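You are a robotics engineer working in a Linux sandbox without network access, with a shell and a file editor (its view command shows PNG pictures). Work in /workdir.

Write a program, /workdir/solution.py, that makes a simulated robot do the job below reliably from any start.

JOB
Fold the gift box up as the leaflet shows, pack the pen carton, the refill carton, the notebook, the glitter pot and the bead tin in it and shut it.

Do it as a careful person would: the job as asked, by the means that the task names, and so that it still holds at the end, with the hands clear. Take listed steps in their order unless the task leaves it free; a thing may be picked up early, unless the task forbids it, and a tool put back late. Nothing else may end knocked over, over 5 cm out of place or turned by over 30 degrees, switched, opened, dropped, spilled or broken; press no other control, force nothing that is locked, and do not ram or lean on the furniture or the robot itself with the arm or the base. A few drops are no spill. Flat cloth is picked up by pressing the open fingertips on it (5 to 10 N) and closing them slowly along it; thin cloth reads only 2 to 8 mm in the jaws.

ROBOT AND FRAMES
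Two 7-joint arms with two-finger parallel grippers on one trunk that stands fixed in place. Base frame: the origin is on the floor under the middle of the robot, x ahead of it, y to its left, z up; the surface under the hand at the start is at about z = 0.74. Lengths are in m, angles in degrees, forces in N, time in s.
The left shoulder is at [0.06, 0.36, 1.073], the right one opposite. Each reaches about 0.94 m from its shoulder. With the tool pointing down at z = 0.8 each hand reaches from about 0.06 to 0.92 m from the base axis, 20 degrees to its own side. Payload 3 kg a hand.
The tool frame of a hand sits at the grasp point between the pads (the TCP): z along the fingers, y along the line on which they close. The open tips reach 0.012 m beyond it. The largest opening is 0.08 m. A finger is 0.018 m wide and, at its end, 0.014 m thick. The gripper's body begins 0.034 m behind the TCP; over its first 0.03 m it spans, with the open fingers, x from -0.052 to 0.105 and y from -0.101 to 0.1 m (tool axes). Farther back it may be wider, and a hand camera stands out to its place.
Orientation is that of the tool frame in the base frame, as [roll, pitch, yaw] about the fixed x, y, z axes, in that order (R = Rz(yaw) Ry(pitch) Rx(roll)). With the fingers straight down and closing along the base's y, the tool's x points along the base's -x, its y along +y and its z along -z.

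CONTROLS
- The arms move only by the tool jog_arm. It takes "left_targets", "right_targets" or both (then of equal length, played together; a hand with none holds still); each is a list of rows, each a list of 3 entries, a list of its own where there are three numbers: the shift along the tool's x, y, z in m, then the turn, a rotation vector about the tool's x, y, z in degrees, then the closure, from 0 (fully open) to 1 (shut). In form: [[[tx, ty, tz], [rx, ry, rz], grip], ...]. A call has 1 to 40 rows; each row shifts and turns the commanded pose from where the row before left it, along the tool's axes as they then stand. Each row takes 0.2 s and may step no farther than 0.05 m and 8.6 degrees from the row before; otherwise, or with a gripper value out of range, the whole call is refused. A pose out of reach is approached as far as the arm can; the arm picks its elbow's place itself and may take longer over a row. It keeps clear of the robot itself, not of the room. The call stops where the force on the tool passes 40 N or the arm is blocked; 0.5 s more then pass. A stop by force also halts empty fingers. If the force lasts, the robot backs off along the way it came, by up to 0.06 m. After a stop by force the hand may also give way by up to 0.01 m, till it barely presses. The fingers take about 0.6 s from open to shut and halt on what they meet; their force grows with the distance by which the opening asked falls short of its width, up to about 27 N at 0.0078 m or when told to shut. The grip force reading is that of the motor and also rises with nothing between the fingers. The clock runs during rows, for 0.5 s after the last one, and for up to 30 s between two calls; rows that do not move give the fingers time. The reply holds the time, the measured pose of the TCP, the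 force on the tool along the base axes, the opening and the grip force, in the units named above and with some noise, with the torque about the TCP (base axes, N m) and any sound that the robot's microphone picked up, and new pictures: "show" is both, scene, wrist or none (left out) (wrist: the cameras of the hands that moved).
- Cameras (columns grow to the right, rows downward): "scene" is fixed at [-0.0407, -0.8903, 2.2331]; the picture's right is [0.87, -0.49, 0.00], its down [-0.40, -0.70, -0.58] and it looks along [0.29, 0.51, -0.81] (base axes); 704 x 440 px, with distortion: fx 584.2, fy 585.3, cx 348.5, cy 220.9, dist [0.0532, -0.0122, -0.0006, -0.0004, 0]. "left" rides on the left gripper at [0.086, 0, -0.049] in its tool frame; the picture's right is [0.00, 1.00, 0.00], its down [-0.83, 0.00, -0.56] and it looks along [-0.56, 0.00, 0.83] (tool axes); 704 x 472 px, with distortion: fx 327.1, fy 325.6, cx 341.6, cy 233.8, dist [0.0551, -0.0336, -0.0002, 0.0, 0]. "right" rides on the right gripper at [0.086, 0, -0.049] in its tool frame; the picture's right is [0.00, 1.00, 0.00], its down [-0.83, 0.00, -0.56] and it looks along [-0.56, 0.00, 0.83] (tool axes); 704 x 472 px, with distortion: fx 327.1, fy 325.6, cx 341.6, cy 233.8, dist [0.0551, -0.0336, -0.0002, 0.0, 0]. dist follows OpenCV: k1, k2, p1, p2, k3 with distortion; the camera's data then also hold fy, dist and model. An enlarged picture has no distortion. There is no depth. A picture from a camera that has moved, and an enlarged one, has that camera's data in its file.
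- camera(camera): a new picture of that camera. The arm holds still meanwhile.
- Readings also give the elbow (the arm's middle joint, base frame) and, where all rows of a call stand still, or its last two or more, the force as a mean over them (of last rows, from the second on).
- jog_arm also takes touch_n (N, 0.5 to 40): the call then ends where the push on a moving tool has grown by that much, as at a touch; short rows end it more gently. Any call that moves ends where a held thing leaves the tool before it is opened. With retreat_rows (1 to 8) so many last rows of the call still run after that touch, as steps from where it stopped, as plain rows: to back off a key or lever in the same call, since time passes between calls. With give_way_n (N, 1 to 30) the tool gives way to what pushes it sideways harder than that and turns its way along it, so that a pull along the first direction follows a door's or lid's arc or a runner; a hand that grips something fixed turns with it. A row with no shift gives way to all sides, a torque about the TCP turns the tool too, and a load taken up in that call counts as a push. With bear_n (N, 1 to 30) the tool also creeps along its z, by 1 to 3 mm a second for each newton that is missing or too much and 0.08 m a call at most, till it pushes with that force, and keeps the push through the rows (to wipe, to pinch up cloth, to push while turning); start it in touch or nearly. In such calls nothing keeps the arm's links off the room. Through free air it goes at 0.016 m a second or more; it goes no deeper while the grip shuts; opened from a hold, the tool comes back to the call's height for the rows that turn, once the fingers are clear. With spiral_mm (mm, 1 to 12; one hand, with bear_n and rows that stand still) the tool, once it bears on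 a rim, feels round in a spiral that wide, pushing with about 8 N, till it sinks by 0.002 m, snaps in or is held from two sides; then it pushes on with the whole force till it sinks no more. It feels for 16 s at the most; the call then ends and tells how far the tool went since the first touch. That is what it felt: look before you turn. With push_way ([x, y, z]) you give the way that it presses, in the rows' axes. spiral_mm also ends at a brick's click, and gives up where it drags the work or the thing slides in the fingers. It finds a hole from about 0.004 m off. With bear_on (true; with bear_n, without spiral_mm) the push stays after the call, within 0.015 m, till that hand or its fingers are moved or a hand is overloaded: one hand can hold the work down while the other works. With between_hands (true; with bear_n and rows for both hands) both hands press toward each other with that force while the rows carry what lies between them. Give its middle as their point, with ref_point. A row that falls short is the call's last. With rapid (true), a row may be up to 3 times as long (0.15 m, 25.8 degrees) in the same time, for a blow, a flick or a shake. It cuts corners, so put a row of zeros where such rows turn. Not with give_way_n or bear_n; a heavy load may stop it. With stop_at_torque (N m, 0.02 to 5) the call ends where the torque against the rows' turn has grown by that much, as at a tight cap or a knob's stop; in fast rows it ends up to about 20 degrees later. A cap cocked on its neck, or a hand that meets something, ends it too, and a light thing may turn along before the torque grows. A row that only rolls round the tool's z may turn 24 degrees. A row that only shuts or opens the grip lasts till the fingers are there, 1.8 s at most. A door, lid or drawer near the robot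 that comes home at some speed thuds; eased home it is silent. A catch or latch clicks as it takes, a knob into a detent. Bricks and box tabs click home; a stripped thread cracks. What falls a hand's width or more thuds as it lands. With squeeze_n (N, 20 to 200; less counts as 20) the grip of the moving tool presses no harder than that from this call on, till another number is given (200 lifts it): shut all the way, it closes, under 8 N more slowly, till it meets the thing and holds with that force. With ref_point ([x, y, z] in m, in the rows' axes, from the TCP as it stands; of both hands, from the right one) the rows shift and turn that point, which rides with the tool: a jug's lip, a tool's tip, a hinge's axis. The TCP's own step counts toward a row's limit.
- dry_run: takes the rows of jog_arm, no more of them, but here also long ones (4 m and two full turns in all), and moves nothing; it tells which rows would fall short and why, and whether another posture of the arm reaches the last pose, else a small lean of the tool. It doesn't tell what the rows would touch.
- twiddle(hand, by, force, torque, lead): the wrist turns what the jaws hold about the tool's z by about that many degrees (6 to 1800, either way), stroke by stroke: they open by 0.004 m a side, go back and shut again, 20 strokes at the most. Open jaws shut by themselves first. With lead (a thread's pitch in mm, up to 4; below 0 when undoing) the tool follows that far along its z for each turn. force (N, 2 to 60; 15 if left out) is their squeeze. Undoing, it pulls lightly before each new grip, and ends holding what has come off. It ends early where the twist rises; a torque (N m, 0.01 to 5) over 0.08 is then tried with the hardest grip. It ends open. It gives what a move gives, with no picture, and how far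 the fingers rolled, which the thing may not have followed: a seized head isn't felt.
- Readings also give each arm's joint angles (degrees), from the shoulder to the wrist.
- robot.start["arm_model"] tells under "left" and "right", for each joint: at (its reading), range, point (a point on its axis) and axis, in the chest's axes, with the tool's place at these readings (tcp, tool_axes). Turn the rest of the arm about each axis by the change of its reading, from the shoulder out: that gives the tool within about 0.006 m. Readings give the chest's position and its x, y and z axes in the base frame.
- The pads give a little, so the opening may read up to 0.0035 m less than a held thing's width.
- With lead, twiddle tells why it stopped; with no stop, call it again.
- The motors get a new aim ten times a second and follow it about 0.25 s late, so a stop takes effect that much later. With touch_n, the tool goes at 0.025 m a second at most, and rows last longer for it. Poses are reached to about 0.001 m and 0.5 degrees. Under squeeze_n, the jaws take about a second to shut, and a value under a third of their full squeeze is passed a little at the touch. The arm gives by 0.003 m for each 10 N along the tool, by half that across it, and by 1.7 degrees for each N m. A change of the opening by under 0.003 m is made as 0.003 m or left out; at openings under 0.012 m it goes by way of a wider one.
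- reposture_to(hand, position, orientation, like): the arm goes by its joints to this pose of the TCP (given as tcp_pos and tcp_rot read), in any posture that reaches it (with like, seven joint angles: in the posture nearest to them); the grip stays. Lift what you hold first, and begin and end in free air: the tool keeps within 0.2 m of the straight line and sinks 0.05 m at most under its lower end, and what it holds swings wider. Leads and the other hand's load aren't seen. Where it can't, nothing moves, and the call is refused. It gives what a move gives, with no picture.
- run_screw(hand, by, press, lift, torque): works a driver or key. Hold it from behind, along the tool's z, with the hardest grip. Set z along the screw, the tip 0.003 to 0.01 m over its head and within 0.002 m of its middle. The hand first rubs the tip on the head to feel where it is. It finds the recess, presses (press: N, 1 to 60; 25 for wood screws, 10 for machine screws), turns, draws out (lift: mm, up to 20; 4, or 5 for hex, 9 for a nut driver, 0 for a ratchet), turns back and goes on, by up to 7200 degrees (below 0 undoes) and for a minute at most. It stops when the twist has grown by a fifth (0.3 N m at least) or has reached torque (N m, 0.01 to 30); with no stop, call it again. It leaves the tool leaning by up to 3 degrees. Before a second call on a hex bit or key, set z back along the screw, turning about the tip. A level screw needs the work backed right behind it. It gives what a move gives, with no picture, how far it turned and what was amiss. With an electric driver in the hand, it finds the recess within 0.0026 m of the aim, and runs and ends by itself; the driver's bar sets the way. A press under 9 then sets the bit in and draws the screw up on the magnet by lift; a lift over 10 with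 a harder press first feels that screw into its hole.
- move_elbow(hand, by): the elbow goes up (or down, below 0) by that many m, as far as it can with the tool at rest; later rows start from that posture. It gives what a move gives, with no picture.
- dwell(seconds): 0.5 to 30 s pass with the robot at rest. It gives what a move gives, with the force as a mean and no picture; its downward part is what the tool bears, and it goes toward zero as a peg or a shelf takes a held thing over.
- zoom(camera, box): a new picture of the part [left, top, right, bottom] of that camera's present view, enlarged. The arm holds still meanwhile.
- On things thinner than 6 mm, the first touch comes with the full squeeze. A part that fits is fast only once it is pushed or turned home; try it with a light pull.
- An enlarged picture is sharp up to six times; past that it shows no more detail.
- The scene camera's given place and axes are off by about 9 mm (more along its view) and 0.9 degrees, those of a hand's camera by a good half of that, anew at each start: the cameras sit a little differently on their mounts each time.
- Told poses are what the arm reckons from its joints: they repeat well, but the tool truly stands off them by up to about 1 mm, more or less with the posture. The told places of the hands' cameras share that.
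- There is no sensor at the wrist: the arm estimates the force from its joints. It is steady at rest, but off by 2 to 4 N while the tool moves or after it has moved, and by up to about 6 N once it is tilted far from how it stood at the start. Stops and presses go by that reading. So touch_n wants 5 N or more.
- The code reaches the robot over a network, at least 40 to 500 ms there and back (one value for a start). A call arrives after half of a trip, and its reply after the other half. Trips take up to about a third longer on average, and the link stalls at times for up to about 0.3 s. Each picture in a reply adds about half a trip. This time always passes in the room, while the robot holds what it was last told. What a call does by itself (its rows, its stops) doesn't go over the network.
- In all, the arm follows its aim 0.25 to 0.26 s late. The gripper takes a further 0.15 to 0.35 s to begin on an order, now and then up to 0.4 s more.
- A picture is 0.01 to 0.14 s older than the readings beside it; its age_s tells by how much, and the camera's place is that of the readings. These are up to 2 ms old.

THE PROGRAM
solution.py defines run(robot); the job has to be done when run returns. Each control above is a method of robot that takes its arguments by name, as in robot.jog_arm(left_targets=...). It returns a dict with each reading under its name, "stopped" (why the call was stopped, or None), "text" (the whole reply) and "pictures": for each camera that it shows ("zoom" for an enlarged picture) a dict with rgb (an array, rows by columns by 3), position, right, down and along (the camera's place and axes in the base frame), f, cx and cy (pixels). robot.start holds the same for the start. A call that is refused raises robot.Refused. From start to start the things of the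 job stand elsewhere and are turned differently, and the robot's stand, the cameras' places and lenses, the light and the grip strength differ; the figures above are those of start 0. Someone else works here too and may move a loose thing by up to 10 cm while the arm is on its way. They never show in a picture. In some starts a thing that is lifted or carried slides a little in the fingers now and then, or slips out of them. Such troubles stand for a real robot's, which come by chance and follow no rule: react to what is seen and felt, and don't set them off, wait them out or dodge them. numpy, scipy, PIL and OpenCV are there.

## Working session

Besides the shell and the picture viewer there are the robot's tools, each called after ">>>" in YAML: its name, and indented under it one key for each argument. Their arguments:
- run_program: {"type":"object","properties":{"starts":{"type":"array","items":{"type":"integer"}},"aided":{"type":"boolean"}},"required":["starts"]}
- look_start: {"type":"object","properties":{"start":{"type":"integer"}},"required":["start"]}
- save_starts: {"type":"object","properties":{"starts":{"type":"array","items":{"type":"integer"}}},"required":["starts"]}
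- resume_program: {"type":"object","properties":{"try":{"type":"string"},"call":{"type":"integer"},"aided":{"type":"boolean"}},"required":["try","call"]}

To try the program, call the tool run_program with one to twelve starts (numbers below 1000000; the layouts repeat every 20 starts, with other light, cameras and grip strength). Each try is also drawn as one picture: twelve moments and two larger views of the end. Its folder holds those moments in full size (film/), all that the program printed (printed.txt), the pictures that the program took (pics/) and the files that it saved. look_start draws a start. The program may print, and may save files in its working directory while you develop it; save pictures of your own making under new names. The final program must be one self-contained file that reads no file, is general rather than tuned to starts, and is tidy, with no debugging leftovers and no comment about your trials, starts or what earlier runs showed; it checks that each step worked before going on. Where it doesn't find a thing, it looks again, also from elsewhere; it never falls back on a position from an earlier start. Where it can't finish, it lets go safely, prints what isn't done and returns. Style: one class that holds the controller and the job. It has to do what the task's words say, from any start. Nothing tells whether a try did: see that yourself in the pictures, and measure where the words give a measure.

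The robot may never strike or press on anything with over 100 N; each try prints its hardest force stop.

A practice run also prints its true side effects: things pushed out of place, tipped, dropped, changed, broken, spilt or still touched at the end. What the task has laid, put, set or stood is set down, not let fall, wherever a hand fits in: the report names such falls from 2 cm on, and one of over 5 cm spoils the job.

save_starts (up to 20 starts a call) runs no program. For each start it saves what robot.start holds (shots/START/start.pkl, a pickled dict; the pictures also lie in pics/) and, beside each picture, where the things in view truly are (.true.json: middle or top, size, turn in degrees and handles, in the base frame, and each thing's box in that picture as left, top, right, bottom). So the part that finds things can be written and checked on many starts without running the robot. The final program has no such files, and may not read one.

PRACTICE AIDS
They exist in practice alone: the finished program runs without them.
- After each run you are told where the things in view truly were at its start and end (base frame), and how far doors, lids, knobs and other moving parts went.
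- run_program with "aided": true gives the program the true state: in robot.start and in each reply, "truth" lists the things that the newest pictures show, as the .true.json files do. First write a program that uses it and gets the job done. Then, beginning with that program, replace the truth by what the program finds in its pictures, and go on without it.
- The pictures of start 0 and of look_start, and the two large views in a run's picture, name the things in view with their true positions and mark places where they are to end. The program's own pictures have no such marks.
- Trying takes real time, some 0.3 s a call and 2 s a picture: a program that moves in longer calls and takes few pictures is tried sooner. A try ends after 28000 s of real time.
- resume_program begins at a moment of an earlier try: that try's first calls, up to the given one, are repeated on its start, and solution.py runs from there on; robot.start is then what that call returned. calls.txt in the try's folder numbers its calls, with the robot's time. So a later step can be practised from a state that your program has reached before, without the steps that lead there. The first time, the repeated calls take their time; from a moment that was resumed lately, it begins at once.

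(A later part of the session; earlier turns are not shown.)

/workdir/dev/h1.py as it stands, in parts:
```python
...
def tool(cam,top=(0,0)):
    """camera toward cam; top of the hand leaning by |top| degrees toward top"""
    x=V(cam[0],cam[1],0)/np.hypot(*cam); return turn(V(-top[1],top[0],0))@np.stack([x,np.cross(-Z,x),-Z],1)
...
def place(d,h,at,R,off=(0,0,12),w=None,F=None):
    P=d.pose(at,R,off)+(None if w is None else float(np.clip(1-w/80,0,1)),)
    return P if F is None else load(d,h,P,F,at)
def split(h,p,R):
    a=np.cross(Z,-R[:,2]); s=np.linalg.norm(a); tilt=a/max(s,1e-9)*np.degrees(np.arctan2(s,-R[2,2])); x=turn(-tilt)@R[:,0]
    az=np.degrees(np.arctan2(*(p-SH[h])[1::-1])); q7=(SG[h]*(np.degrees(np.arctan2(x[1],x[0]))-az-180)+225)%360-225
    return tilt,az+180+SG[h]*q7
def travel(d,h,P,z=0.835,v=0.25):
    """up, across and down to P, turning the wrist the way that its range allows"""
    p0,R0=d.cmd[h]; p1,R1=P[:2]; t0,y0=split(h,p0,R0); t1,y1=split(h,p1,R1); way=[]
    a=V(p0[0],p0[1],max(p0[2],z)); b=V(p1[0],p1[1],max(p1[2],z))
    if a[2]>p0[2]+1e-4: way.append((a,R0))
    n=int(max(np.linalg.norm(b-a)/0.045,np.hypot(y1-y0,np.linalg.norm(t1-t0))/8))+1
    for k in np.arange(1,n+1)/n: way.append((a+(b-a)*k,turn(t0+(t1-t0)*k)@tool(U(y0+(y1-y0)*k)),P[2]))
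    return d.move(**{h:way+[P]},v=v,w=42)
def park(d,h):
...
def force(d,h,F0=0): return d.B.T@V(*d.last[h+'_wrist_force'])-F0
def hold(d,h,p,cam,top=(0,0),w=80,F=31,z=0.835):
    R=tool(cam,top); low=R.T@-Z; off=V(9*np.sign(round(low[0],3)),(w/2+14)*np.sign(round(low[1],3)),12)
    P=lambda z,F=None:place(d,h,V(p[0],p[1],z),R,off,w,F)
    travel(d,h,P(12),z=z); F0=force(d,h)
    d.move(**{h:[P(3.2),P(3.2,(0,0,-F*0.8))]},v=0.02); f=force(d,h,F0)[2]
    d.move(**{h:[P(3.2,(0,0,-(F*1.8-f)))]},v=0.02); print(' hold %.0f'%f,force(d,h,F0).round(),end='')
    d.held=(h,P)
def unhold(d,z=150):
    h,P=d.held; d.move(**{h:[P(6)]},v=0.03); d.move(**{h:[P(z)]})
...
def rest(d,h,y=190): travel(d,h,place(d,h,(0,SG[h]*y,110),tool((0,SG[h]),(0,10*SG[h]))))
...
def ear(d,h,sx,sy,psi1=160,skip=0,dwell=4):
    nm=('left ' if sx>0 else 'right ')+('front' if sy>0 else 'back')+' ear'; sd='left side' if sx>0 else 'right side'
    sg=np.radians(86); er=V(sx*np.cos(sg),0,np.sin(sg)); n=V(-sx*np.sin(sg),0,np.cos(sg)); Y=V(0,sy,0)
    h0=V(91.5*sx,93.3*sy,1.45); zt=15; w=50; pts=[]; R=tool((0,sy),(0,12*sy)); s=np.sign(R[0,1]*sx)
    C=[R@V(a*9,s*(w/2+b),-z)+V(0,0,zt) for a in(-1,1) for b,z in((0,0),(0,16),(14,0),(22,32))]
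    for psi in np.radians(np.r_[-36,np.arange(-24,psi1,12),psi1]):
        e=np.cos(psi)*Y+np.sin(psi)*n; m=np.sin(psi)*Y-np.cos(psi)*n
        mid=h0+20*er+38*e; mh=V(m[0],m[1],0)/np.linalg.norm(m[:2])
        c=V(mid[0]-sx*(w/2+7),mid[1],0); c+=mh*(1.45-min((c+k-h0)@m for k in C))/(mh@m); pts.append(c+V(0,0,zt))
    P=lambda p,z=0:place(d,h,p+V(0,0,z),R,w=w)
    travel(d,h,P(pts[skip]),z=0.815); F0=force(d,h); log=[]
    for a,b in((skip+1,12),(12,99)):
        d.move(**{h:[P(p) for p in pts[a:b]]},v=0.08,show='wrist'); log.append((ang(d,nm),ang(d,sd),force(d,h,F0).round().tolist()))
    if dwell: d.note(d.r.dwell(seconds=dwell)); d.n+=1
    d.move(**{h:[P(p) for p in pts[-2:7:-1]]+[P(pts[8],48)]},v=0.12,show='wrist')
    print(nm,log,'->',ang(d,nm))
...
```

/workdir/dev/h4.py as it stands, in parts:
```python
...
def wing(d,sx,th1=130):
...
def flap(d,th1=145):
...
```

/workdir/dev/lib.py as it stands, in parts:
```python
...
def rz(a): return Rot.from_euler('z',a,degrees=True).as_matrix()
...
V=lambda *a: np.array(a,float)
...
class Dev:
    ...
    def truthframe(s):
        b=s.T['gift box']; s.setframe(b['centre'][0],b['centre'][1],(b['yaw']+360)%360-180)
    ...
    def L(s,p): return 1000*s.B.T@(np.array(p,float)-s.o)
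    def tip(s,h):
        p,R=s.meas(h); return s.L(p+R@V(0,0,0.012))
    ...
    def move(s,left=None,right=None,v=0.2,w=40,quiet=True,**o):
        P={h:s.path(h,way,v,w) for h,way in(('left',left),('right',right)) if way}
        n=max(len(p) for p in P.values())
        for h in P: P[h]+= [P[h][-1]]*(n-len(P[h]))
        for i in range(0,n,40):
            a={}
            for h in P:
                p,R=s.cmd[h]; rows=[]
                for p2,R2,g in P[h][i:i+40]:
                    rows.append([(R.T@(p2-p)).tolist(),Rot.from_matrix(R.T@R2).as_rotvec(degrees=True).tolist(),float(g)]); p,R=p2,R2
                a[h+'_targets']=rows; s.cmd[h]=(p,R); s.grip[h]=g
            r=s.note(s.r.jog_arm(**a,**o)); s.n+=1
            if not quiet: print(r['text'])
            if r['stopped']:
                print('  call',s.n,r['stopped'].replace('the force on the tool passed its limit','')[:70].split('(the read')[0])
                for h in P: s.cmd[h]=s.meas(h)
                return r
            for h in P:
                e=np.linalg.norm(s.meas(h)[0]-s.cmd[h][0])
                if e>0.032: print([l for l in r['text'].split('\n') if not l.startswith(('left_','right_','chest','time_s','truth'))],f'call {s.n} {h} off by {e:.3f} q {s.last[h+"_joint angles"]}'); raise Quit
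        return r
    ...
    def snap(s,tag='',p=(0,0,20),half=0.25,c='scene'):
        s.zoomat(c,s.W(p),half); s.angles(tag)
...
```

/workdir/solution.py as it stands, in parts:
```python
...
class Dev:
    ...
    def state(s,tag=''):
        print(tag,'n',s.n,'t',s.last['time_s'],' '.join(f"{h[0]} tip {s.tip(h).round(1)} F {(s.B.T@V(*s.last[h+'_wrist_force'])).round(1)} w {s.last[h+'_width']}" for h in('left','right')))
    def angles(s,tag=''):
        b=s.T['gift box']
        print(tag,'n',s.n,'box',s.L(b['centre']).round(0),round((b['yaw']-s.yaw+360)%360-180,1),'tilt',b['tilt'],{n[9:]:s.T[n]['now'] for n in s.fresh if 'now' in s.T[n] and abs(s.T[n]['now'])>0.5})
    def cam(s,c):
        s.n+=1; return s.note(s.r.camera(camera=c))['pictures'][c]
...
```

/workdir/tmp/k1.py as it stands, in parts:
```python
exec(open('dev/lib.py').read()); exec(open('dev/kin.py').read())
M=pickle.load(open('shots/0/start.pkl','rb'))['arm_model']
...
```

View /workdir/tmp/m.png

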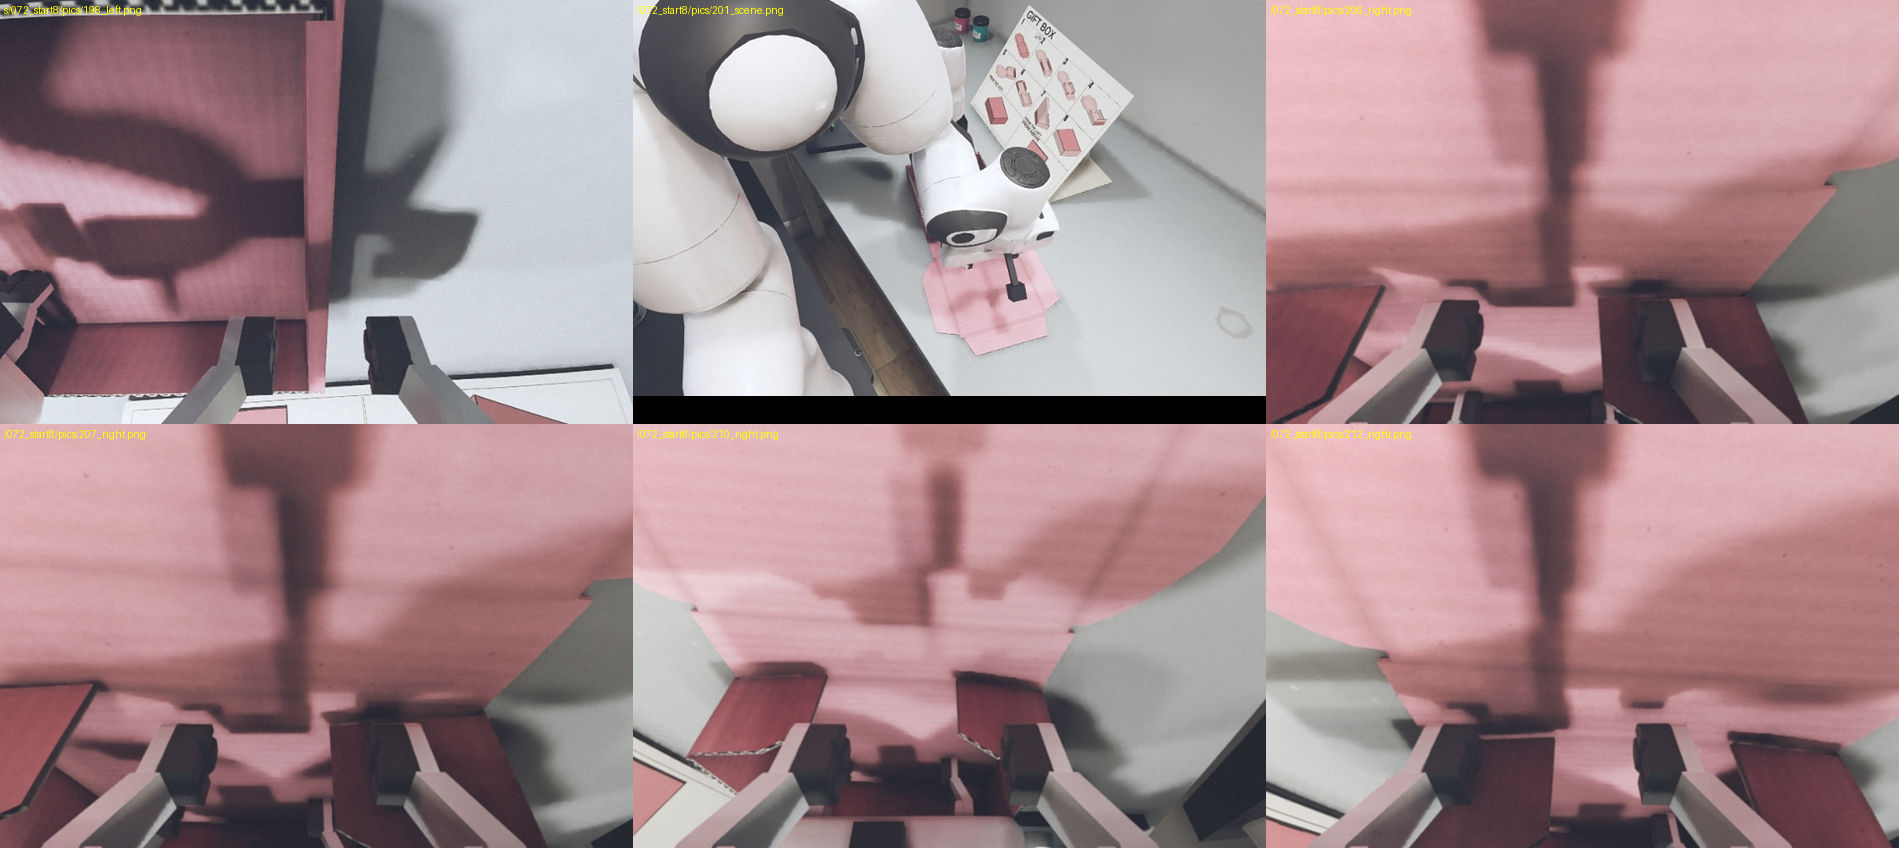

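```bash
cd /workdir; cat dev/h1.py dev/h2.py dev/h4.py - <<'EOF' | sh dev/mk.sh
def main(robot):
    d=Dev(robot,(0.524,-0.111,-18.2)); d.cam('left'); d.cam('right'); d.angles(); d.state(); print(d.last['right_joint angles'],d.last['left_joint angles'])
    d.grip['left']=0
    try: ear(d,'right',-1,-1,skip=7,psi1=60,dwell=0)
    finally: d.state(); d.angles()
EOF
sed -i 's/        d.move(\*\*{h:\[P(p) for p in pts\[a:b\]\]}/        d.state(); d.cam("right"); d.cam("left"); d.angles(); raise Quit; d.move(**{h:[P(p) for p in pts[a:b]]}/' solution.py
```

```text
(no output)
```

>>> resume_program:
  try: "072_start8"
  call: 161
  aided: true

```text
start 8: the program ran to its end; ended at 283 s after 5 calls; force stops 0; side effects: gift box is still touched; gift box left side is still touched; picture: runs/073_start8/film.png
truly, at the start (base frame, m): gift box middle [0.529, -0.111, 0.741], turned 164.0 degrees; pen carton middle [0.477, 0.421, 0.768], turned -24.0 degrees; gift box inside top [0.529, -0.113, 0.743], turned 164.0 degrees; refill carton middle [0.446, 0.372, 0.766], turned -22.0 degrees; notebook middle [0.376, 0.3, 0.766], turned -18.0 degrees; glitter pot middle [0.472, 0.288, 0.767], turned -22.0 degrees; bead tin middle [0.443, 0.219, 0.767], turned -22.0 degrees; order board middle [0.437, 0.324, 0.749], turned -22.0 degrees; gift box front wall middle [0.563, 0.005, 0.741], turned to -0.0 degrees (shut 90.0, open 0.0); gift box wall top middle [0.571, 0.031, 0.741], turned to -0.0 degrees (shut 90.0, open 0.0); gift box inner wall middle [0.579, 0.057, 0.741], turned to 0.0 degrees (shut 90.0, open 0.0); gift box left front ear middle [0.675, -0.026, 0.741], turned to -0.0 degrees (shut 90.0, open 0.0); gift box right front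 ear middle [0.453, 0.039, 0.741], turned to -0.0 degrees (shut 90.0, open 0.0); gift box leaflet middle [0.829, -0.057, 0.873], turned -102.0 degrees; gift box left side middle [0.64, -0.144, 0.741], turned to 0.0 degrees (shut 90.0, open 0.0); gift box right side middle [0.418, -0.078, 0.741], turned to 0.0 degrees (shut 90.0, open 0.0)
truly, at the end (base frame, m): gift box middle [0.522, -0.113, 0.741], turned 162.0 degrees; gift box inside top [0.521, -0.115, 0.743], turned 162.0 degrees; glitter pot middle [0.472, 0.288, 0.767], turned -22.0 degrees; bead tin middle [0.443, 0.219, 0.767], turned -22.0 degrees; gift box inner wall middle [0.549, -0.028, 0.767], turned to 98.0 degrees (shut 90.0, open 0.0); gift box right back ear middle [0.43, -0.186, 0.765], turned to 79.5 degrees (shut 90.0, open 0.0); gift box front wall middle [0.552, -0.021, 0.766], turned to 89.5 degrees (shut 90.0, open 0.0); gift box back wall middle [0.485, -0.228, 0.741], turned to 0.0 degrees (shut 90.0, open 0.0); gift box left front ear middle [0.61, -0.043, 0.766], turned to 89.6 degrees (shut 90.0, open 0.0); gift box left side middle [0.609, -0.141, 0.766], turned to 88.8 degrees (shut 90.0, open 0.0); gift box left back ear middle [0.554, -0.227, 0.766], turned to 78.8 degrees (shut 90.0, open 0.0); gift box lid middle [0.449, -0.338, 0.742], turned to -0.0 degrees (shut 90.0, open 0.0); gift box right lid wing middle [0.347, -0.308, 0.742], turned to 0.0 degrees (shut 90.0, open 0.0); gift box left lid wing middle [0.549, -0.373, 0.742], turned to 0.0 degrees (shut 90.0, open 0.0); gift box lid flap middle [0.415, -0.443, 0.742], turned to 0.0 degrees (shut 90.0, open 0.0); gift box leaflet middle [0.829, -0.057, 0.873], turned -102.0 degrees
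truly, parts that move: gift box front wall turns from 90 (shut) to 0 (open) degrees: -0 at the start, -0 to 89.5 on the way, 89.5 at the end; gift box wall top turns from 90 (shut) to 0 (open) degrees: -0 at the start, -0 to 81 on the way, 81 at the end; gift box inner wall turns from 90 (shut) to 0 (open) degrees: 0 at the start, 0 to 98 on the way, 98 at the end; gift box left front ear turns from 90 (shut) to 0 (open) degrees: -0 at the start, -0 to 89.6 on the way, 89.6 at the end; gift box right front ear turns from 90 (shut) to 0 (open) degrees: -0 at the start, -0 to 89.6 on the way, 89.6 at the end; gift box left side turns from 90 (shut) to 0 (open) degrees: 0 at the start, 0 to 88.9 on the way, 88.8 at the end; gift box right side turns from 90 (shut) to 0 (open) degrees: 0 at the start, 0 to 89.9 on the way, 89.9 at the end; gift box back wall turns from 90 (shut) to 0 (open) degrees: 0.3 at the start, 0 to 0.3 on the way, 0 at the end
 n 2 box [-1. -3.  1.] 0.2 tilt 0 {'inner wall': 98.0, 'front wall': 89.5, 'left front ear': 89.6, 'right front ear': 89.6, 'left side': 88.8, 'right side': 89.9}
 n 2 t 279.7 l tip [-0.6 52.8  3.3] F [ 1.5  0.7 17.6] w 0.0791 r tip [  -3.2 -242.3   97.7] F [ 0.6  1.1 -0.8] w 0.0799
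[-13.9, 0.8, 17.4, 159.1, 27.4, 19.4, -93.5] [24.5, 45.5, 17.0, 103.9, -21.9, 33.7, -53.2]
 n 3 t 282.5 l tip [-0.7 52.8  3.3] F [ 0.3  0.6 17.9] w 0.0791 r tip [ -40.9 -128.    15. ] F [-0.8  0.9 -1.1] w 0.05
 n 5 box [-1. -3.  1.] 0.2 tilt 0 {'inner wall': 98.0, 'right back ear': 79.5, 'front wall': 89.5, 'left front ear': 89.6, 'left side': 88.8, 'right side': 89.9, 'left back ear': 78.8}
 n 5 t 282.5 l tip [-0.7 52.8  3.3] F [ 0.3  0.6 17.9] w 0.0791 r tip [ -40.9 -128.    15. ] F [-0.8  0.9 -1.1] w 0.05
 n 5 box [-1. -3.  1.] 0.2 tilt 0 {'inner wall': 98.0, 'right back ear': 79.5, 'front wall': 89.5, 'left front ear': 89.6, 'left side': 88.8, 'right side': 89.9, 'left back ear': 78.8}
```

```bash
cd /workdir; cat >> dev/h4.py <<'EOF'
def drag(d,dx,dy,dyaw,at=(0,30)):
    hold(d,'left',at,(0,1),F=12); p,R=d.cmd['left']; Q=rz(dyaw)
    d.move(left=[(d.o+d.B@V(dx,dy,0)/1000+Q@(p-d.o),Q@R)],v=0.06,w=15); d.cam('left'); d.truthframe(); print(' dragged',d.o,d.yaw)
EOF
cat dev/h1.py dev/h2.py dev/h4.py - <<'EOF' | sh dev/mk.sh
def main(robot):
    d=Dev(robot,(0.524,-0.111,-18.2))
    d.move(right=[place(d,'right',(0,-74,70),tool((0,-1)))],v=0.05); rest(d,'right',190); d.cam('left'); d.truthframe()
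    drag(d,-10,60,14); hold(d,'left',(0,50),(0,1),F=18,z=0.76)
    for sx in(-1,1): ear(d,'right',sx,-1,skip=7)
    travel(d,'right',place(d,'right',(40,-330,90),tool((0,-1))),v=0.12); unhold(d,70); print('n',d.n)
    wing(d,1); wing(d,-1); flap(d); unhold(d,70); d.snap('end',(0,-120,20),0.35)
EOF
```

```text
(no output)
```

>>> resume_program:
  try: "064_start8"
  call: 155
  aided: true

```text
start 8: the program ran to its end; ended at 322 s after 28 calls; force stops 2, the hardest at 40 N; side effects: gift box lid is still touched; picture: runs/074_start8/film.png
truly, at the start (base frame, m): gift box middle [0.529, -0.111, 0.741], turned 164.0 degrees; pen carton middle [0.477, 0.421, 0.768], turned -24.0 degrees; gift box inside top [0.529, -0.113, 0.743], turned 164.0 degrees; refill carton middle [0.446, 0.372, 0.766], turned -22.0 degrees; notebook middle [0.376, 0.3, 0.766], turned -18.0 degrees; glitter pot middle [0.472, 0.288, 0.767], turned -22.0 degrees; bead tin middle [0.443, 0.219, 0.767], turned -22.0 degrees; order board middle [0.437, 0.324, 0.749], turned -22.0 degrees; gift box front wall middle [0.563, 0.005, 0.741], turned to -0.0 degrees (shut 90.0, open 0.0); gift box wall top middle [0.571, 0.031, 0.741], turned to -0.0 degrees (shut 90.0, open 0.0); gift box inner wall middle [0.579, 0.057, 0.741], turned to 0.0 degrees (shut 90.0, open 0.0); gift box left front ear middle [0.675, -0.026, 0.741], turned to -0.0 degrees (shut 90.0, open 0.0); gift box right front ear middle [0.453, 0.039, 0.741], turned to -0.0 degrees (shut 90.0, open 0.0); gift box leaflet middle [0.829, -0.057, 0.873], turned -102.0 degrees; gift box left side middle [0.64, -0.144, 0.741], turned to 0.0 degrees (shut 90.0, open 0.0); gift box right side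 middle [0.418, -0.078, 0.741], turned to 0.0 degrees (shut 90.0, open 0.0)
truly, at the end (base frame, m): gift box middle [0.533, -0.068, 0.742], turned 163.0 degrees; gift box back wall middle [0.497, -0.184, 0.741], turned to -0.1 degrees (shut 90.0, open 0.0); gift box lid middle [0.464, -0.294, 0.741], turned to 0.1 degrees (shut 90.0, open 0.0); gift box left back ear middle [0.567, -0.181, 0.766], turned to 79.0 degrees (shut 90.0, open 0.0); gift box right back ear middle [0.442, -0.143, 0.766], turned to 79.5 degrees (shut 90.0, open 0.0); gift box lid flap middle [0.431, -0.4, 0.741], turned to 0.0 degrees (shut 90.0, open 0.0); gift box left lid wing middle [0.564, -0.328, 0.742], turned to 0.3 degrees (shut 90.0, open 0.0); gift box right lid wing middle [0.362, -0.266, 0.742], turned to 0.3 degrees (shut 90.0, open 0.0); gift box left side middle [0.621, -0.095, 0.766], turned to 88.9 degrees (shut 90.0, open 0.0); gift box right side middle [0.445, -0.041, 0.766], turned to 89.9 degrees (shut 90.0, open 0.0); gift box inner wall middle [0.559, 0.018, 0.767], turned to 98.0 degrees (shut 90.0, open 0.0); gift box wall top middle [0.56, 0.021, 0.79], turned to 81.0 degrees (shut 90.0, open 0.0); gift box front wall middle [0.561, 0.024, 0.766], turned to 89.5 degrees (shut 90.0, open 0.0); gift box leaflet middle [0.829, -0.057, 0.873], turned -102.0 degrees
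truly, parts that move: gift box front wall turns from 90 (shut) to 0 (open) degrees: -0 at the start, -0 to 89.5 on the way, 89.5 at the end; gift box wall top turns from 90 (shut) to 0 (open) degrees: -0 at the start, -0 to 81 on the way, 81 at the end; gift box inner wall turns from 90 (shut) to 0 (open) degrees: 0 at the start, 0 to 98 on the way, 98 at the end; gift box left front ear turns from 90 (shut) to 0 (open) degrees: -0 at the start, -0 to 89.6 on the way, 89.6 at the end; gift box right front ear turns from 90 (shut) to 0 (open) degrees: -0 at the start, -0 to 89.6 on the way, 89.6 at the end; gift box left side turns from 90 (shut) to 0 (open) degrees: 0 at the start, 0 to 88.9 on the way, 88.9 at the end; gift box right side turns from 90 (shut) to 0 (open) degrees: 0 at the start, 0 to 89.9 on the way, 89.9 at the end; gift box back wall turns from 90 (shut) to 0 (open) degrees: 0.3 at the start, -0.1 to 0.3 on the way, -0.1 at the end
 hold 10 [ 1.  1. 11.]  call 7 stopped in row 4 (left hand):  at 40 N 
 dragged [ 0.522 -0.105  0.74 ] -17.0
 hold 16 [ 3.  0. 18.]  call 12 stopped in row 4 (right hand):  at 40 N 
  call 14 stopped in row 6 (left hand): the arm was blocked (arm near the other 
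right back ear [(92.5, 89.9, [2.0, -1.0, 0.0]), (106.2, 89.9, [1.0, -1.0, -0.0])] -> 79.7
left back ear [(78.7, 88.9, [-1.0, 0.0, -0.0]), (95.9, 88.9, [0.0, -1.0, -2.0])] -> 79.0
n 24
left lid wing["left joints allow a turn about the tool's z of: [180.0, -210.0]", 'stops so far: 3, the hardest at 40 N'] call 28 left off by 0.033 q [28.7, 59.8, 27.8, 86.1, -12.9, 29.2, -54.3]
```

```bash
cd /workdir; cat dev/h1.py dev/h2.py dev/h4.py - <<'EOF' | sh dev/mk.sh
def main(robot):
    d=Dev(robot,(0.524,-0.111,-18.2))
    d.move(right=[place(d,'right',(0,-74,70),tool((0,-1)))],v=0.05); rest(d,'right',190); d.cam('left'); d.truthframe()
    at=(0,30);dx,dy,dyaw=-10,60,14
    hold(d,'left',at,(0,1),F=12); p,R=d.cmd['left']; Q=rz(dyaw); d.state()
    r=d.move(left=[(d.o+d.B@V(dx,dy,0)/1000+Q@(p-d.o),Q@R)],v=0.06,w=15,show='both'); print(r['text'].split('truth')[0]); d.state()
EOF
```

```text
(no output)
```

>>> resume_program:
  try: "064_start8"
  call: 155
  aided: true

```text
start 8: the program ran to its end; ended at 281 s after 7 calls; force stops 1, the hardest at 40 N; side effects: gift box is still touched; picture: runs/075_start8/film.png
truly, at the start (base frame, m): gift box middle [0.529, -0.111, 0.741], turned 164.0 degrees; pen carton middle [0.477, 0.421, 0.768], turned -24.0 degrees; gift box inside top [0.529, -0.113, 0.743], turned 164.0 degrees; refill carton middle [0.446, 0.372, 0.766], turned -22.0 degrees; notebook middle [0.376, 0.3, 0.766], turned -18.0 degrees; glitter pot middle [0.472, 0.288, 0.767], turned -22.0 degrees; bead tin middle [0.443, 0.219, 0.767], turned -22.0 degrees; order board middle [0.437, 0.324, 0.749], turned -22.0 degrees; gift box front wall middle [0.563, 0.005, 0.741], turned to -0.0 degrees (shut 90.0, open 0.0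); gift box wall top middle [0.571, 0.031, 0.741], turned to -0.0 degrees (shut 90.0, open 0.0); gift box inner wall middle [0.579, 0.057, 0.741], turned to 0.0 degrees (shut 90.0, open 0.0); gift box left front ear middle [0.675, -0.026, 0.741], turned to -0.0 degrees (shut 90.0, open 0.0); gift box right front ear middle [0.453, 0.039, 0.741], turned to -0.0 degrees (shut 90.0, open 0.0); gift box leaflet middle [0.829, -0.057, 0.873], turned -102.0 degrees; gift box left side middle [0.64, -0.144, 0.741], turned to 0.0 degrees (shut 90.0, open 0.0); gift box right side middle [0.418, -0.078, 0.741], turned to 0.0 degrees (shut 90.0, open 0.0)
truly, at the end (base frame, m): gift box middle [0.522, -0.105, 0.741], turned 163.0 degrees; gift box inside top [0.522, -0.106, 0.743], turned 163.0 degrees; refill carton middle [0.446, 0.372, 0.766], turned -22.0 degrees; notebook middle [0.376, 0.3, 0.766], turned -18.0 degrees; bead tin middle [0.443, 0.219, 0.767], turned -22.0 degrees; gift box inner wall middle [0.549, -0.019, 0.767], turned to 98.0 degrees (shut 90.0, open 0.0); gift box front wall middle [0.551, -0.012, 0.766], turned to 89.5 degrees (shut 90.0, open 0.0); gift box wall top middle [0.55, -0.016, 0.79], turned to 81.0 degrees (shut 90.0, open 0.0); gift box right front ear middle [0.49, 0.003, 0.766], turned to 89.6 degrees (shut 90.0, open 0.0); gift box left front ear middle [0.61, -0.034, 0.766], turned to 89.6 degrees (shut 90.0, open 0.0); gift box right side middle [0.435, -0.078, 0.766], turned to 89.9 degrees (shut 90.0, open 0.0); gift box left side middle [0.61, -0.132, 0.766], turned to 88.9 degrees (shut 90.0, open 0.0); gift box lid middle [0.452, -0.331, 0.741], turned to -0.0 degrees (shut 90.0, open 0.0); gift box back wall middle [0.486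, -0.22, 0.741], turned to 0.0 degrees (shut 90.0, open 0.0); gift box right back ear middle [0.431, -0.179, 0.765], turned to 79.4 degrees (shut 90.0, open 0.0); gift box left back ear middle [0.555, -0.218, 0.766], turned to 78.8 degrees (shut 90.0, open 0.0)
truly, parts that move: gift box front wall turns from 90 (shut) to 0 (open) degrees: -0 at the start, -0 to 89.5 on the way, 89.5 at the end; gift box wall top turns from 90 (shut) to 0 (open) degrees: -0 at the start, -0 to 81 on the way, 81 at the end; gift box inner wall turns from 90 (shut) to 0 (open) degrees: 0 at the start, 0 to 98 on the way, 98 at the end; gift box left front ear turns from 90 (shut) to 0 (open) degrees: -0 at the start, -0 to 89.6 on the way, 89.6 at the end; gift box right front ear turns from 90 (shut) to 0 (open) degrees: -0 at the start, -0 to 89.6 on the way, 89.6 at the end; gift box left side turns from 90 (shut) to 0 (open) degrees: 0 at the start, 0 to 88.9 on the way, 88.9 at the end; gift box right side turns from 90 (shut) to 0 (open) degrees: 0 at the start, 0 to 89.9 on the way, 89.9 at the end; gift box back wall turns from 90 (shut) to 0 (open) degrees: 0.3 at the start, 0 to 0.3 on the way, 0 at the end
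 hold 10 [ 1.  1. 11.] n 6 t 279.4 l tip [ 0.3 30.3  3.3] F [ 1.9  0.4 11.3] w 0.0792 r tip [  -1.8 -190.1   96.7] F [-0.1  1.6 -0.5] w 0.0799
  call 7 stopped in row 4 (left hand):  at 40 N 
time_s: 280.6
left_tcp_pos: [0.5293, -0.0681, 0.7556]
left_tcp_rot: [-180.0, 0.1, 76.0]
left_wrist_force: [0.9, 0.0, 2.7]
left_moment: [0.09, 0.1, -0.02]
left_width: 0.0794
left_finger_force: 0.1
left_joint angles: [26.0, 45.0, 16.6, 104.7, -21.3, 33.3, -48.2]
left_elbow: [0.301, 0.2169, 1.241]
right_tcp_pos: [0.4613, -0.2949, 0.8484]
right_tcp_rot: [179.2, 9.2, -109.1]
right_wrist_force: [0.6, 1.2, -1.1]
right_moment: [-0.24, -0.01, 0.01]
right_width: 0.0799
right_finger_force: 0.0
right_joint angles: [-11.1, 3.6, 20.8, 156.3, 23.7, 18.0, -83.8]
right_elbow: [0.161, -0.3498, 1.3841]
left joints allow a turn about the tool's z of: [180.0, -210.0]
chest position: [-0.0002, 0.0, 1.073]
chest axes: [[1.0, 0.0, 0.0], [0.0, 1.0, 0.0], [0.0, 0.0, 1.0]]
stops so far: 1, the hardest at 40 N
stopped in row 4 (left hand): the force on the tool passed its limit at 40 N (the readings are from after the stop); the commanded pose is now the measured one
 n 7 t 280.6 l tip [-6.9 44.9  3.6] F [0.9 0.3 2.7] w 0.0794 r tip [  -1.6 -189.8   96.6] F [ 0.2  1.3 -1.1] w 0.0799
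```

```bash
cd /workdir; cat dev/h1.py dev/h2.py dev/h4.py - <<'EOF' | sh dev/mk.sh
def main(robot):
    d=Dev(robot,(0.524,-0.111,-18.2))
    d.move(right=[place(d,'right',(0,-74,70),tool((0,-1)))],v=0.05); rest(d,'right',190); d.cam('left'); d.truthframe()
    at=(0,30);dx,dy,dyaw=-10,60,14
    hold(d,'left',at,(0,1),F=12); p,R=d.cmd['left']; d.state()
    for k in np.arange(1,9)/8:
        Q=rz(dyaw*k); r=d.move(left=[(d.o+d.B@V(dx,dy,0)/1000*k+Q@(p-d.o),Q@R)],v=0.06,w=15,show='wrist'); d.state(); print(d.L(d.T['gift box']['centre']).round(),d.T['gift box']['yaw'],d.last['left_moment'])
        if r['stopped']: break
EOF
```

```text
(no output)
```

>>> resume_program:
  try: "064_start8"
  call: 155
  aided: true

```text
start 8: the program ran to its end; ended at 287 s after 14 calls; force stops 0; side effects: gift box is still touched; picture: runs/076_start8/film.png
truly, at the start (base frame, m): gift box middle [0.529, -0.111, 0.741], turned 164.0 degrees; pen carton middle [0.477, 0.421, 0.768], turned -24.0 degrees; gift box inside top [0.529, -0.113, 0.743], turned 164.0 degrees; refill carton middle [0.446, 0.372, 0.766], turned -22.0 degrees; notebook middle [0.376, 0.3, 0.766], turned -18.0 degrees; glitter pot middle [0.472, 0.288, 0.767], turned -22.0 degrees; bead tin middle [0.443, 0.219, 0.767], turned -22.0 degrees; order board middle [0.437, 0.324, 0.749], turned -22.0 degrees; gift box front wall middle [0.563, 0.005, 0.741], turned to -0.0 degrees (shut 90.0, open 0.0); gift box wall top middle [0.571, 0.031, 0.741], turned to -0.0 degrees (shut 90.0, open 0.0); gift box inner wall middle [0.579, 0.057, 0.741], turned to 0.0 degrees (shut 90.0, open 0.0); gift box left front ear middle [0.675, -0.026, 0.741], turned to -0.0 degrees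 (shut 90.0, open 0.0); gift box right front ear middle [0.453, 0.039, 0.741], turned to -0.0 degrees (shut 90.0, open 0.0); gift box leaflet middle [0.829, -0.057, 0.873], turned -102.0 degrees; gift box left side middle [0.64, -0.144, 0.741], turned to 0.0 degrees (shut 90.0, open 0.0); gift box right side middle [0.418, -0.078, 0.741], turned to 0.0 degrees (shut 90.0, open 0.0)
truly, at the end (base frame, m): gift box middle [0.526, -0.078, 0.741], turned 166.0 degrees; gift box inside top [0.526, -0.08, 0.743], turned 166.0 degrees; refill carton middle [0.446, 0.372, 0.766], turned -22.0 degrees; notebook middle [0.376, 0.3, 0.766], turned -18.0 degrees; bead tin middle [0.443, 0.219, 0.767], turned -22.0 degrees; gift box inner wall middle [0.549, 0.009, 0.767], turned to 98.0 degrees (shut 90.0, open 0.0); gift box front wall middle [0.551, 0.015, 0.766], turned to 89.5 degrees (shut 90.0, open 0.0); gift box wall top middle [0.55, 0.012, 0.79], turned to 81.0 degrees (shut 90.0, open 0.0); gift box right front ear middle [0.489, 0.028, 0.766], turned to 89.6 degrees (shut 90.0, open 0.0); gift box left front ear middle [0.611, -0.004, 0.766], turned to 89.6 degrees (shut 90.0, open 0.0); gift box right side middle [0.438, -0.055, 0.766], turned to 89.9 degrees (shut 90.0, open 0.0); gift box lid middle [0.467, -0.307, 0.741], turned to -0.0 degrees (shut 90.0, open 0.0); gift box left side middle [0.615, -0.101, 0.766], turned to 88.9 degrees (shut 90.0, open 0.0); gift box right lid wing middle [0.364, -0.284, 0.742], turned to 0.0 degrees (shut 90.0, open 0.0); gift box back wall middle [0.496, -0.195, 0.741], turned to 0.0 degrees (shut 90.0, open 0.0); gift box left lid wing middle [0.569, -0.337, 0.742], turned to 0.0 degrees (shut 90.0, open 0.0)
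truly, parts that move: gift box front wall turns from 90 (shut) to 0 (open) degrees: -0 at the start, -0 to 89.5 on the way, 89.5 at the end; gift box wall top turns from 90 (shut) to 0 (open) degrees: -0 at the start, -0 to 81 on the way, 81 at the end; gift box inner wall turns from 90 (shut) to 0 (open) degrees: 0 at the start, 0 to 98 on the way, 98 at the end; gift box left front ear turns from 90 (shut) to 0 (open) degrees: -0 at the start, -0 to 89.6 on the way, 89.6 at the end; gift box right front ear turns from 90 (shut) to 0 (open) degrees: -0 at the start, -0 to 89.6 on the way, 89.6 at the end; gift box left side turns from 90 (shut) to 0 (open) degrees: 0 at the start, 0 to 88.9 on the way, 88.9 at the end; gift box right side turns from 90 (shut) to 0 (open) degrees: 0 at the start, 0 to 89.9 on the way, 89.9 at the end; gift box back wall turns from 90 (shut) to 0 (open) degrees: 0.3 at the start, 0 to 0.3 on the way, 0 at the end
 hold 10 [ 1.  1. 11.] n 6 t 279.4 l tip [ 0.3 30.3  3.3] F [ 1.9  0.4 11.3] w 0.0792 r tip [  -1.8 -190.1   96.7] F [-0.1  1.6 -0.5] w 0.0799
 n 7 t 280.2 l tip [-2.6 35.6  3.5] F [ 2.3 -5.7 11.5] w 0.0797 r tip [  -1.8 -190.2   96.7] F [-0.1  1.7 -0.2] w 0.0799
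[-1.  3.  1.] 162.0 [0.18, 0.18, -0.01]
 n 8 t 281.1 l tip [-4.9 41.9  3.2] F [ 1.5 -5.1 12.8] w 0.0795 r tip [  -1.8 -190.2   96.7] F [-0.1  1.7 -0.3] w 0.0799
[-1.  7.  1.] 163.0 [0.01, 0.17, 0.01]
 n 9 t 282.2 l tip [-7.6 49.5  3.5] F [ 0.  -3.  12.3] w 0.0794 r tip [  -1.9 -190.1   96.7] F [-0.   1.8 -0.1] w 0.0799
[-3. 12.  1.] 163.0 [0.04, 0.05, -0.17]
 n 10 t 283.1 l tip [-9.4 56.8  3.4] F [ 0.6 -4.8 10.3] w 0.0794 r tip [  -1.8 -190.3   96.7] F [-0.2  1.8 -0.1] w 0.0799
[-3. 16.  1.] 164.0 [-0.08, 0.15, 0.03]
 n 11 t 284.0 l tip [-11.2  64.4   3.6] F [ 2.9 -4.8 12.9] w 0.0795 r tip [  -1.8 -190.2   96.7] F [-0.2  1.7 -0.2] w 0.0799
[-4. 21.  1.] 164.0 [-0.01, -0.01, -0.06]
 n 12 t 284.9 l tip [-13.4  72.4   3.6] F [ 2.5 -6.4 10.8] w 0.0794 r tip [  -1.8 -190.3   96.6] F [-0.   1.8 -0.1] w 0.0799
[-4. 26.  1.] 165.0 [0.14, 0.12, -0.09]
 n 13 t 285.9 l tip [-15.3  78.9   3.4] F [ 0.7 -5.9 12.8] w 0.0794 r tip [  -1.8 -190.2   96.7] F [-0.1  1.9  0. ] w 0.0799
[-5. 30.  1.] 165.0 [0.04, -0.01, -0.05]
 n 14 t 286.8 l tip [-18.1  85.6   3.4] F [ 2.7 -4.8 12.9] w 0.0792 r tip [  -1.8 -190.2   96.7] F [-0.4  1.9 -0.1] w 0.0799
[-7. 35.  1.] 166.0 [0.11, 0.23, -0.02]
```

```bash
cd /workdir; cat dev/h1.py dev/h2.py dev/h4.py - <<'EOF' | sh dev/mk.sh
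def main(robot):
    d=Dev(robot,(0.524,-0.111,-18.2))
    d.move(right=[place(d,'right',(0,-74,70),tool((0,-1)))],v=0.05); rest(d,'right',190); d.cam('left'); d.truthframe()
    for z,F,dy,dyaw,v in((12,0,30,8,0.06),(3.2,6,30,0,0.03),(3.2,6,-30,0,0.06),(3.2,11,30,0,0.06),(3.2,11,-30,0,0.06),(3.2,11,0,10,0.06),(3.2,11,40,0,0.1)):
        P=lambda z,F=0:place(d,'left',(0,0,z),tool((0,1)),w=80,F=(0,0,-F))
        travel(d,'left',P(14),z=0.76 if z<10 else 0.835); d.move(left=[P(z),P(z,F)],v=0.02); p,R=d.cmd['left']; Q=rz(dyaw)
        r=d.move(left=[(d.o+d.B@V(0,dy,0)/1000+Q@(p-d.o),Q@R)],v=v,w=15,show='wrist'); print(z,F,dy,dyaw,v,d.tip('left').round(1),force(d,'left').round(),d.L(d.T['gift box']['centre']).round(),d.T['gift box']['yaw']); d.truthframe()
    for k in range(3):
        rest(d,'right',240); travel(d,'right',place(d,'right',(-41,-128,15),tool((0,-1),(0,-12)),w=50),z=0.815); print(d.tip('right').round(),force(d,'right').round())
EOF
```

```text
(no output)
```

>>> resume_program:
  try: "064_start8"
  call: 155
  aided: true

```text
start 8: the program ran to its end; ended at 316 s after 30 calls; force stops 3, the hardest at 40 N; side effects: none; picture: runs/077_start8/film.png
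truly, at the start (base frame, m): gift box middle [0.529, -0.111, 0.741], turned 164.0 degrees; pen carton middle [0.477, 0.421, 0.768], turned -24.0 degrees; gift box inside top [0.529, -0.113, 0.743], turned 164.0 degrees; refill carton middle [0.446, 0.372, 0.766], turned -22.0 degrees; notebook middle [0.376, 0.3, 0.766], turned -18.0 degrees; glitter pot middle [0.472, 0.288, 0.767], turned -22.0 degrees; bead tin middle [0.443, 0.219, 0.767], turned -22.0 degrees; order board middle [0.437, 0.324, 0.749], turned -22.0 degrees; gift box front wall middle [0.563, 0.005, 0.741], turned to -0.0 degrees (shut 90.0, open 0.0); gift box wall top middle [0.571, 0.031, 0.741], turned to -0.0 degrees (shut 90.0, open 0.0); gift box inner wall middle [0.579, 0.057, 0.741], turned to 0.0 degrees (shut 90.0, open 0.0); gift box left front ear middle [0.675, -0.026, 0.741], turned to -0.0 degrees (shut 90.0, open 0.0); gift box right front ear middle [0.453, 0.039, 0.741], turned to -0.0 degrees (shut 90.0, open 0.0); gift box leaflet middle [0.829, -0.057, 0.873], turned -102.0 degrees; gift box left side middle [0.64, -0.144, 0.741], turned to 0.0 degrees (shut 90.0, open 0.0); gift box right side middle [0.418, -0.078, 0.741], turned to 0.0 degrees (shut 90.0, open 0.0)
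truly, at the end (base frame, m): gift box middle [0.527, -0.1, 0.741], turned 163.0 degrees; gift box inside top [0.526, -0.102, 0.743], turned 163.0 degrees; glitter pot middle [0.472, 0.288, 0.767], turned -22.0 degrees; bead tin middle [0.443, 0.219, 0.767], turned -22.0 degrees; gift box right back ear middle [0.436, -0.176, 0.766], turned to 79.2 degrees (shut 90.0, open 0.0); gift box back wall middle [0.491, -0.216, 0.741], turned to 0.0 degrees (shut 90.0, open 0.0); gift box inner wall middle [0.553, -0.015, 0.767], turned to 98.0 degrees (shut 90.0, open 0.0); gift box right side middle [0.439, -0.074, 0.766], turned to 89.9 degrees (shut 90.0, open 0.0); gift box left side middle [0.615, -0.127, 0.766], turned to 88.8 degrees (shut 90.0, open 0.0); gift box front wall middle [0.555, -0.008, 0.766], turned to 89.5 degrees (shut 90.0, open 0.0); gift box wall top middle [0.554, -0.011, 0.79], turned to 81.0 degrees (shut 90.0, open 0.0); gift box left back ear middle [0.561, -0.214, 0.766], turned to 78.5 degrees (shut 90.0, open 0.0); gift box lid middle [0.458, -0.327, 0.741], turned to -0.0 degrees (shut 90.0, open 0.0); gift box right lid wing middle [0.356, -0.299, 0.742], turned to 0.1 degrees (shut 90.0, open 0.0); gift box left lid wing middle [0.558, -0.36, 0.742], turned to 0.1 degrees (shut 90.0, open 0.0); gift box lid flap middle [0.426, -0.433, 0.742], turned to 0.0 degrees (shut 90.0, open 0.0)
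truly, parts that move: gift box front wall turns from 90 (shut) to 0 (open) degrees: -0 at the start, -0 to 89.5 on the way, 89.5 at the end; gift box wall top turns from 90 (shut) to 0 (open) degrees: -0 at the start, -0 to 81 on the way, 81 at the end; gift box inner wall turns from 90 (shut) to 0 (open) degrees: 0 at the start, 0 to 98 on the way, 98 at the end; gift box left front ear turns from 90 (shut) to 0 (open) degrees: -0 at the start, -0 to -0 on the way, -0 at the end; gift box right front ear turns from 90 (shut) to 0 (open) degrees: -0 at the start, -0 to 89.6 on the way, 89.6 at the end; gift box left side turns from 90 (shut) to 0 (open) degrees: 0 at the start, 0 to 88.9 on the way, 88.8 at the end; gift box right side turns from 90 (shut) to 0 (open) degrees: 0 at the start, 0 to 89.9 on the way, 89.9 at the end; gift box back wall turns from 90 (shut) to 0 (open) degrees: 0.3 at the start, 0 to 0.3 on the way, 0 at the end
12 0 30 8 0.06 [-0.5 30.2 11.7] [ 2.  0. -1.] [0. 0. 1.] 162.0
3.2 6 30 0 0.03 [-0.3 28.7  3.4] [ 1. -4.  7.] [ 0. 15.  1.] 162.0
  call 12 stopped in row 2 (left hand):  at 40 N 
3.2 6 -30 0 0.06 [ 1.2 -3.6  3.5] [-0.  1.  2.] [ 0. -1.  1.] 162.0
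3.2 11 30 0 0.06 [-1.1 26.5  3.4] [-2. -5. 13.] [ 0. 16.  1.] 162.0
3.2 11 -30 0 0.06 [ -1.  -28.    3.4] [ 0.  5. 13.] [ -1. -20.   1.] 163.0
3.2 11 0 10 0.06 [-0.7 -1.4  3.5] [-0.  0. 12.] [ 0. -1.  1.] 163.0
  call 24 stopped in row 2 (left hand):  at 40 N 
3.2 11 40 0 0.1 [-1.1  4.9  3.5] [ 0. -1. -0.] [-1.  5.  1.] 163.0
  call 26 stopped in row 4 (right hand):  at 40 N 
[ -44. -130.    5.] [-2.  1.  4.]
[ -42. -129.   15.] [-1.  2.  0.]
[ -42. -128.   16.] [-0.  1. -1.]
```

```bash
cd /workdir; python - <<'EOF'
s=open('dev/h1.py').read()
s=s.replace("    return d.move(**{h:way+[P]},v=v,w=42)","    n=int(np.ceil((b[2]-p1[2])/0.015))\n    return d.move(**{h:way+way[-1:]+[(p1+(b-p1)*k/n,R1,P[2]) for k in range(n-1,0,-1) if k<5]+[P]},v=v,w=42)")
open('dev/h1.py','w').write(s)
s=open('dev/lib.py').read()
s=s.replace("            if not quiet: print(r['text'])","            if not quiet: print(r['text'])\n            for l in r['text'].split('\\n'):\n                if 'out of reach' in l: print('  !',s.n,l.replace('out of reach, approached as far as the arm can','')[:150])")
s=s.replace("if e>0.032:","if e>0.045:")
open('dev/lib.py','w').write(s)
s=open('dev/h4.py').read()
i=s.index('def drag'); 
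s=s[:i]+'''def drag(d,dx,dy,dyaw,y=20):
    P=lambda z,w:place(d,'left',(-92,y,z),tool((0,1)),w=w)
    travel(d,'left',P(24,30)); d.move(left=[P(24,0)]*4); p,R=d.cmd['left']; Q=rz(dyaw); way=[]
    q=d.o+d.B@V(dx,dy,0)/1000+Q@(p-d.o); d.move(left=[(q,Q@R)],v=0.05,w=12); d.move(left=[(q,Q@R,0.75)]*3+[(q+V(0,0,0.05),Q@R)],v=0.1,show='wrist')
    e=(d.o+d.B@V(dx,dy,0)/1000,d.yaw+dyaw); d.truthframe(); print(' dragged',d.L(e[0]).round(),e[1]-d.yaw)
'''
open('dev/h4.py','w').write(s)
EOF
cat dev/h1.py dev/h2.py dev/h4.py - <<'EOF' | sh dev/mk.sh
def main(robot):
    d=Dev(robot,(0.524,-0.111,-18.2))
    d.move(right=[place(d,'right',(0,-74,70),tool((0,-1)))],v=0.05); rest(d,'right',190); d.cam('left'); d.truthframe()
    drag(d,-10,60,14); hold(d,'left',(0,50),(0,1),F=18)
    for sx in(-1,1): ear(d,'right',sx,-1,skip=7)
    travel(d,'right',place(d,'right',(40,-330,90),tool((0,-1))),v=0.12); unhold(d,70); print('n',d.n)
    wing(d,1); wing(d,-1); flap(d); unhold(d,70); d.snap('end',(0,-120,20),0.35)
EOF
```

```text
(no output)
```

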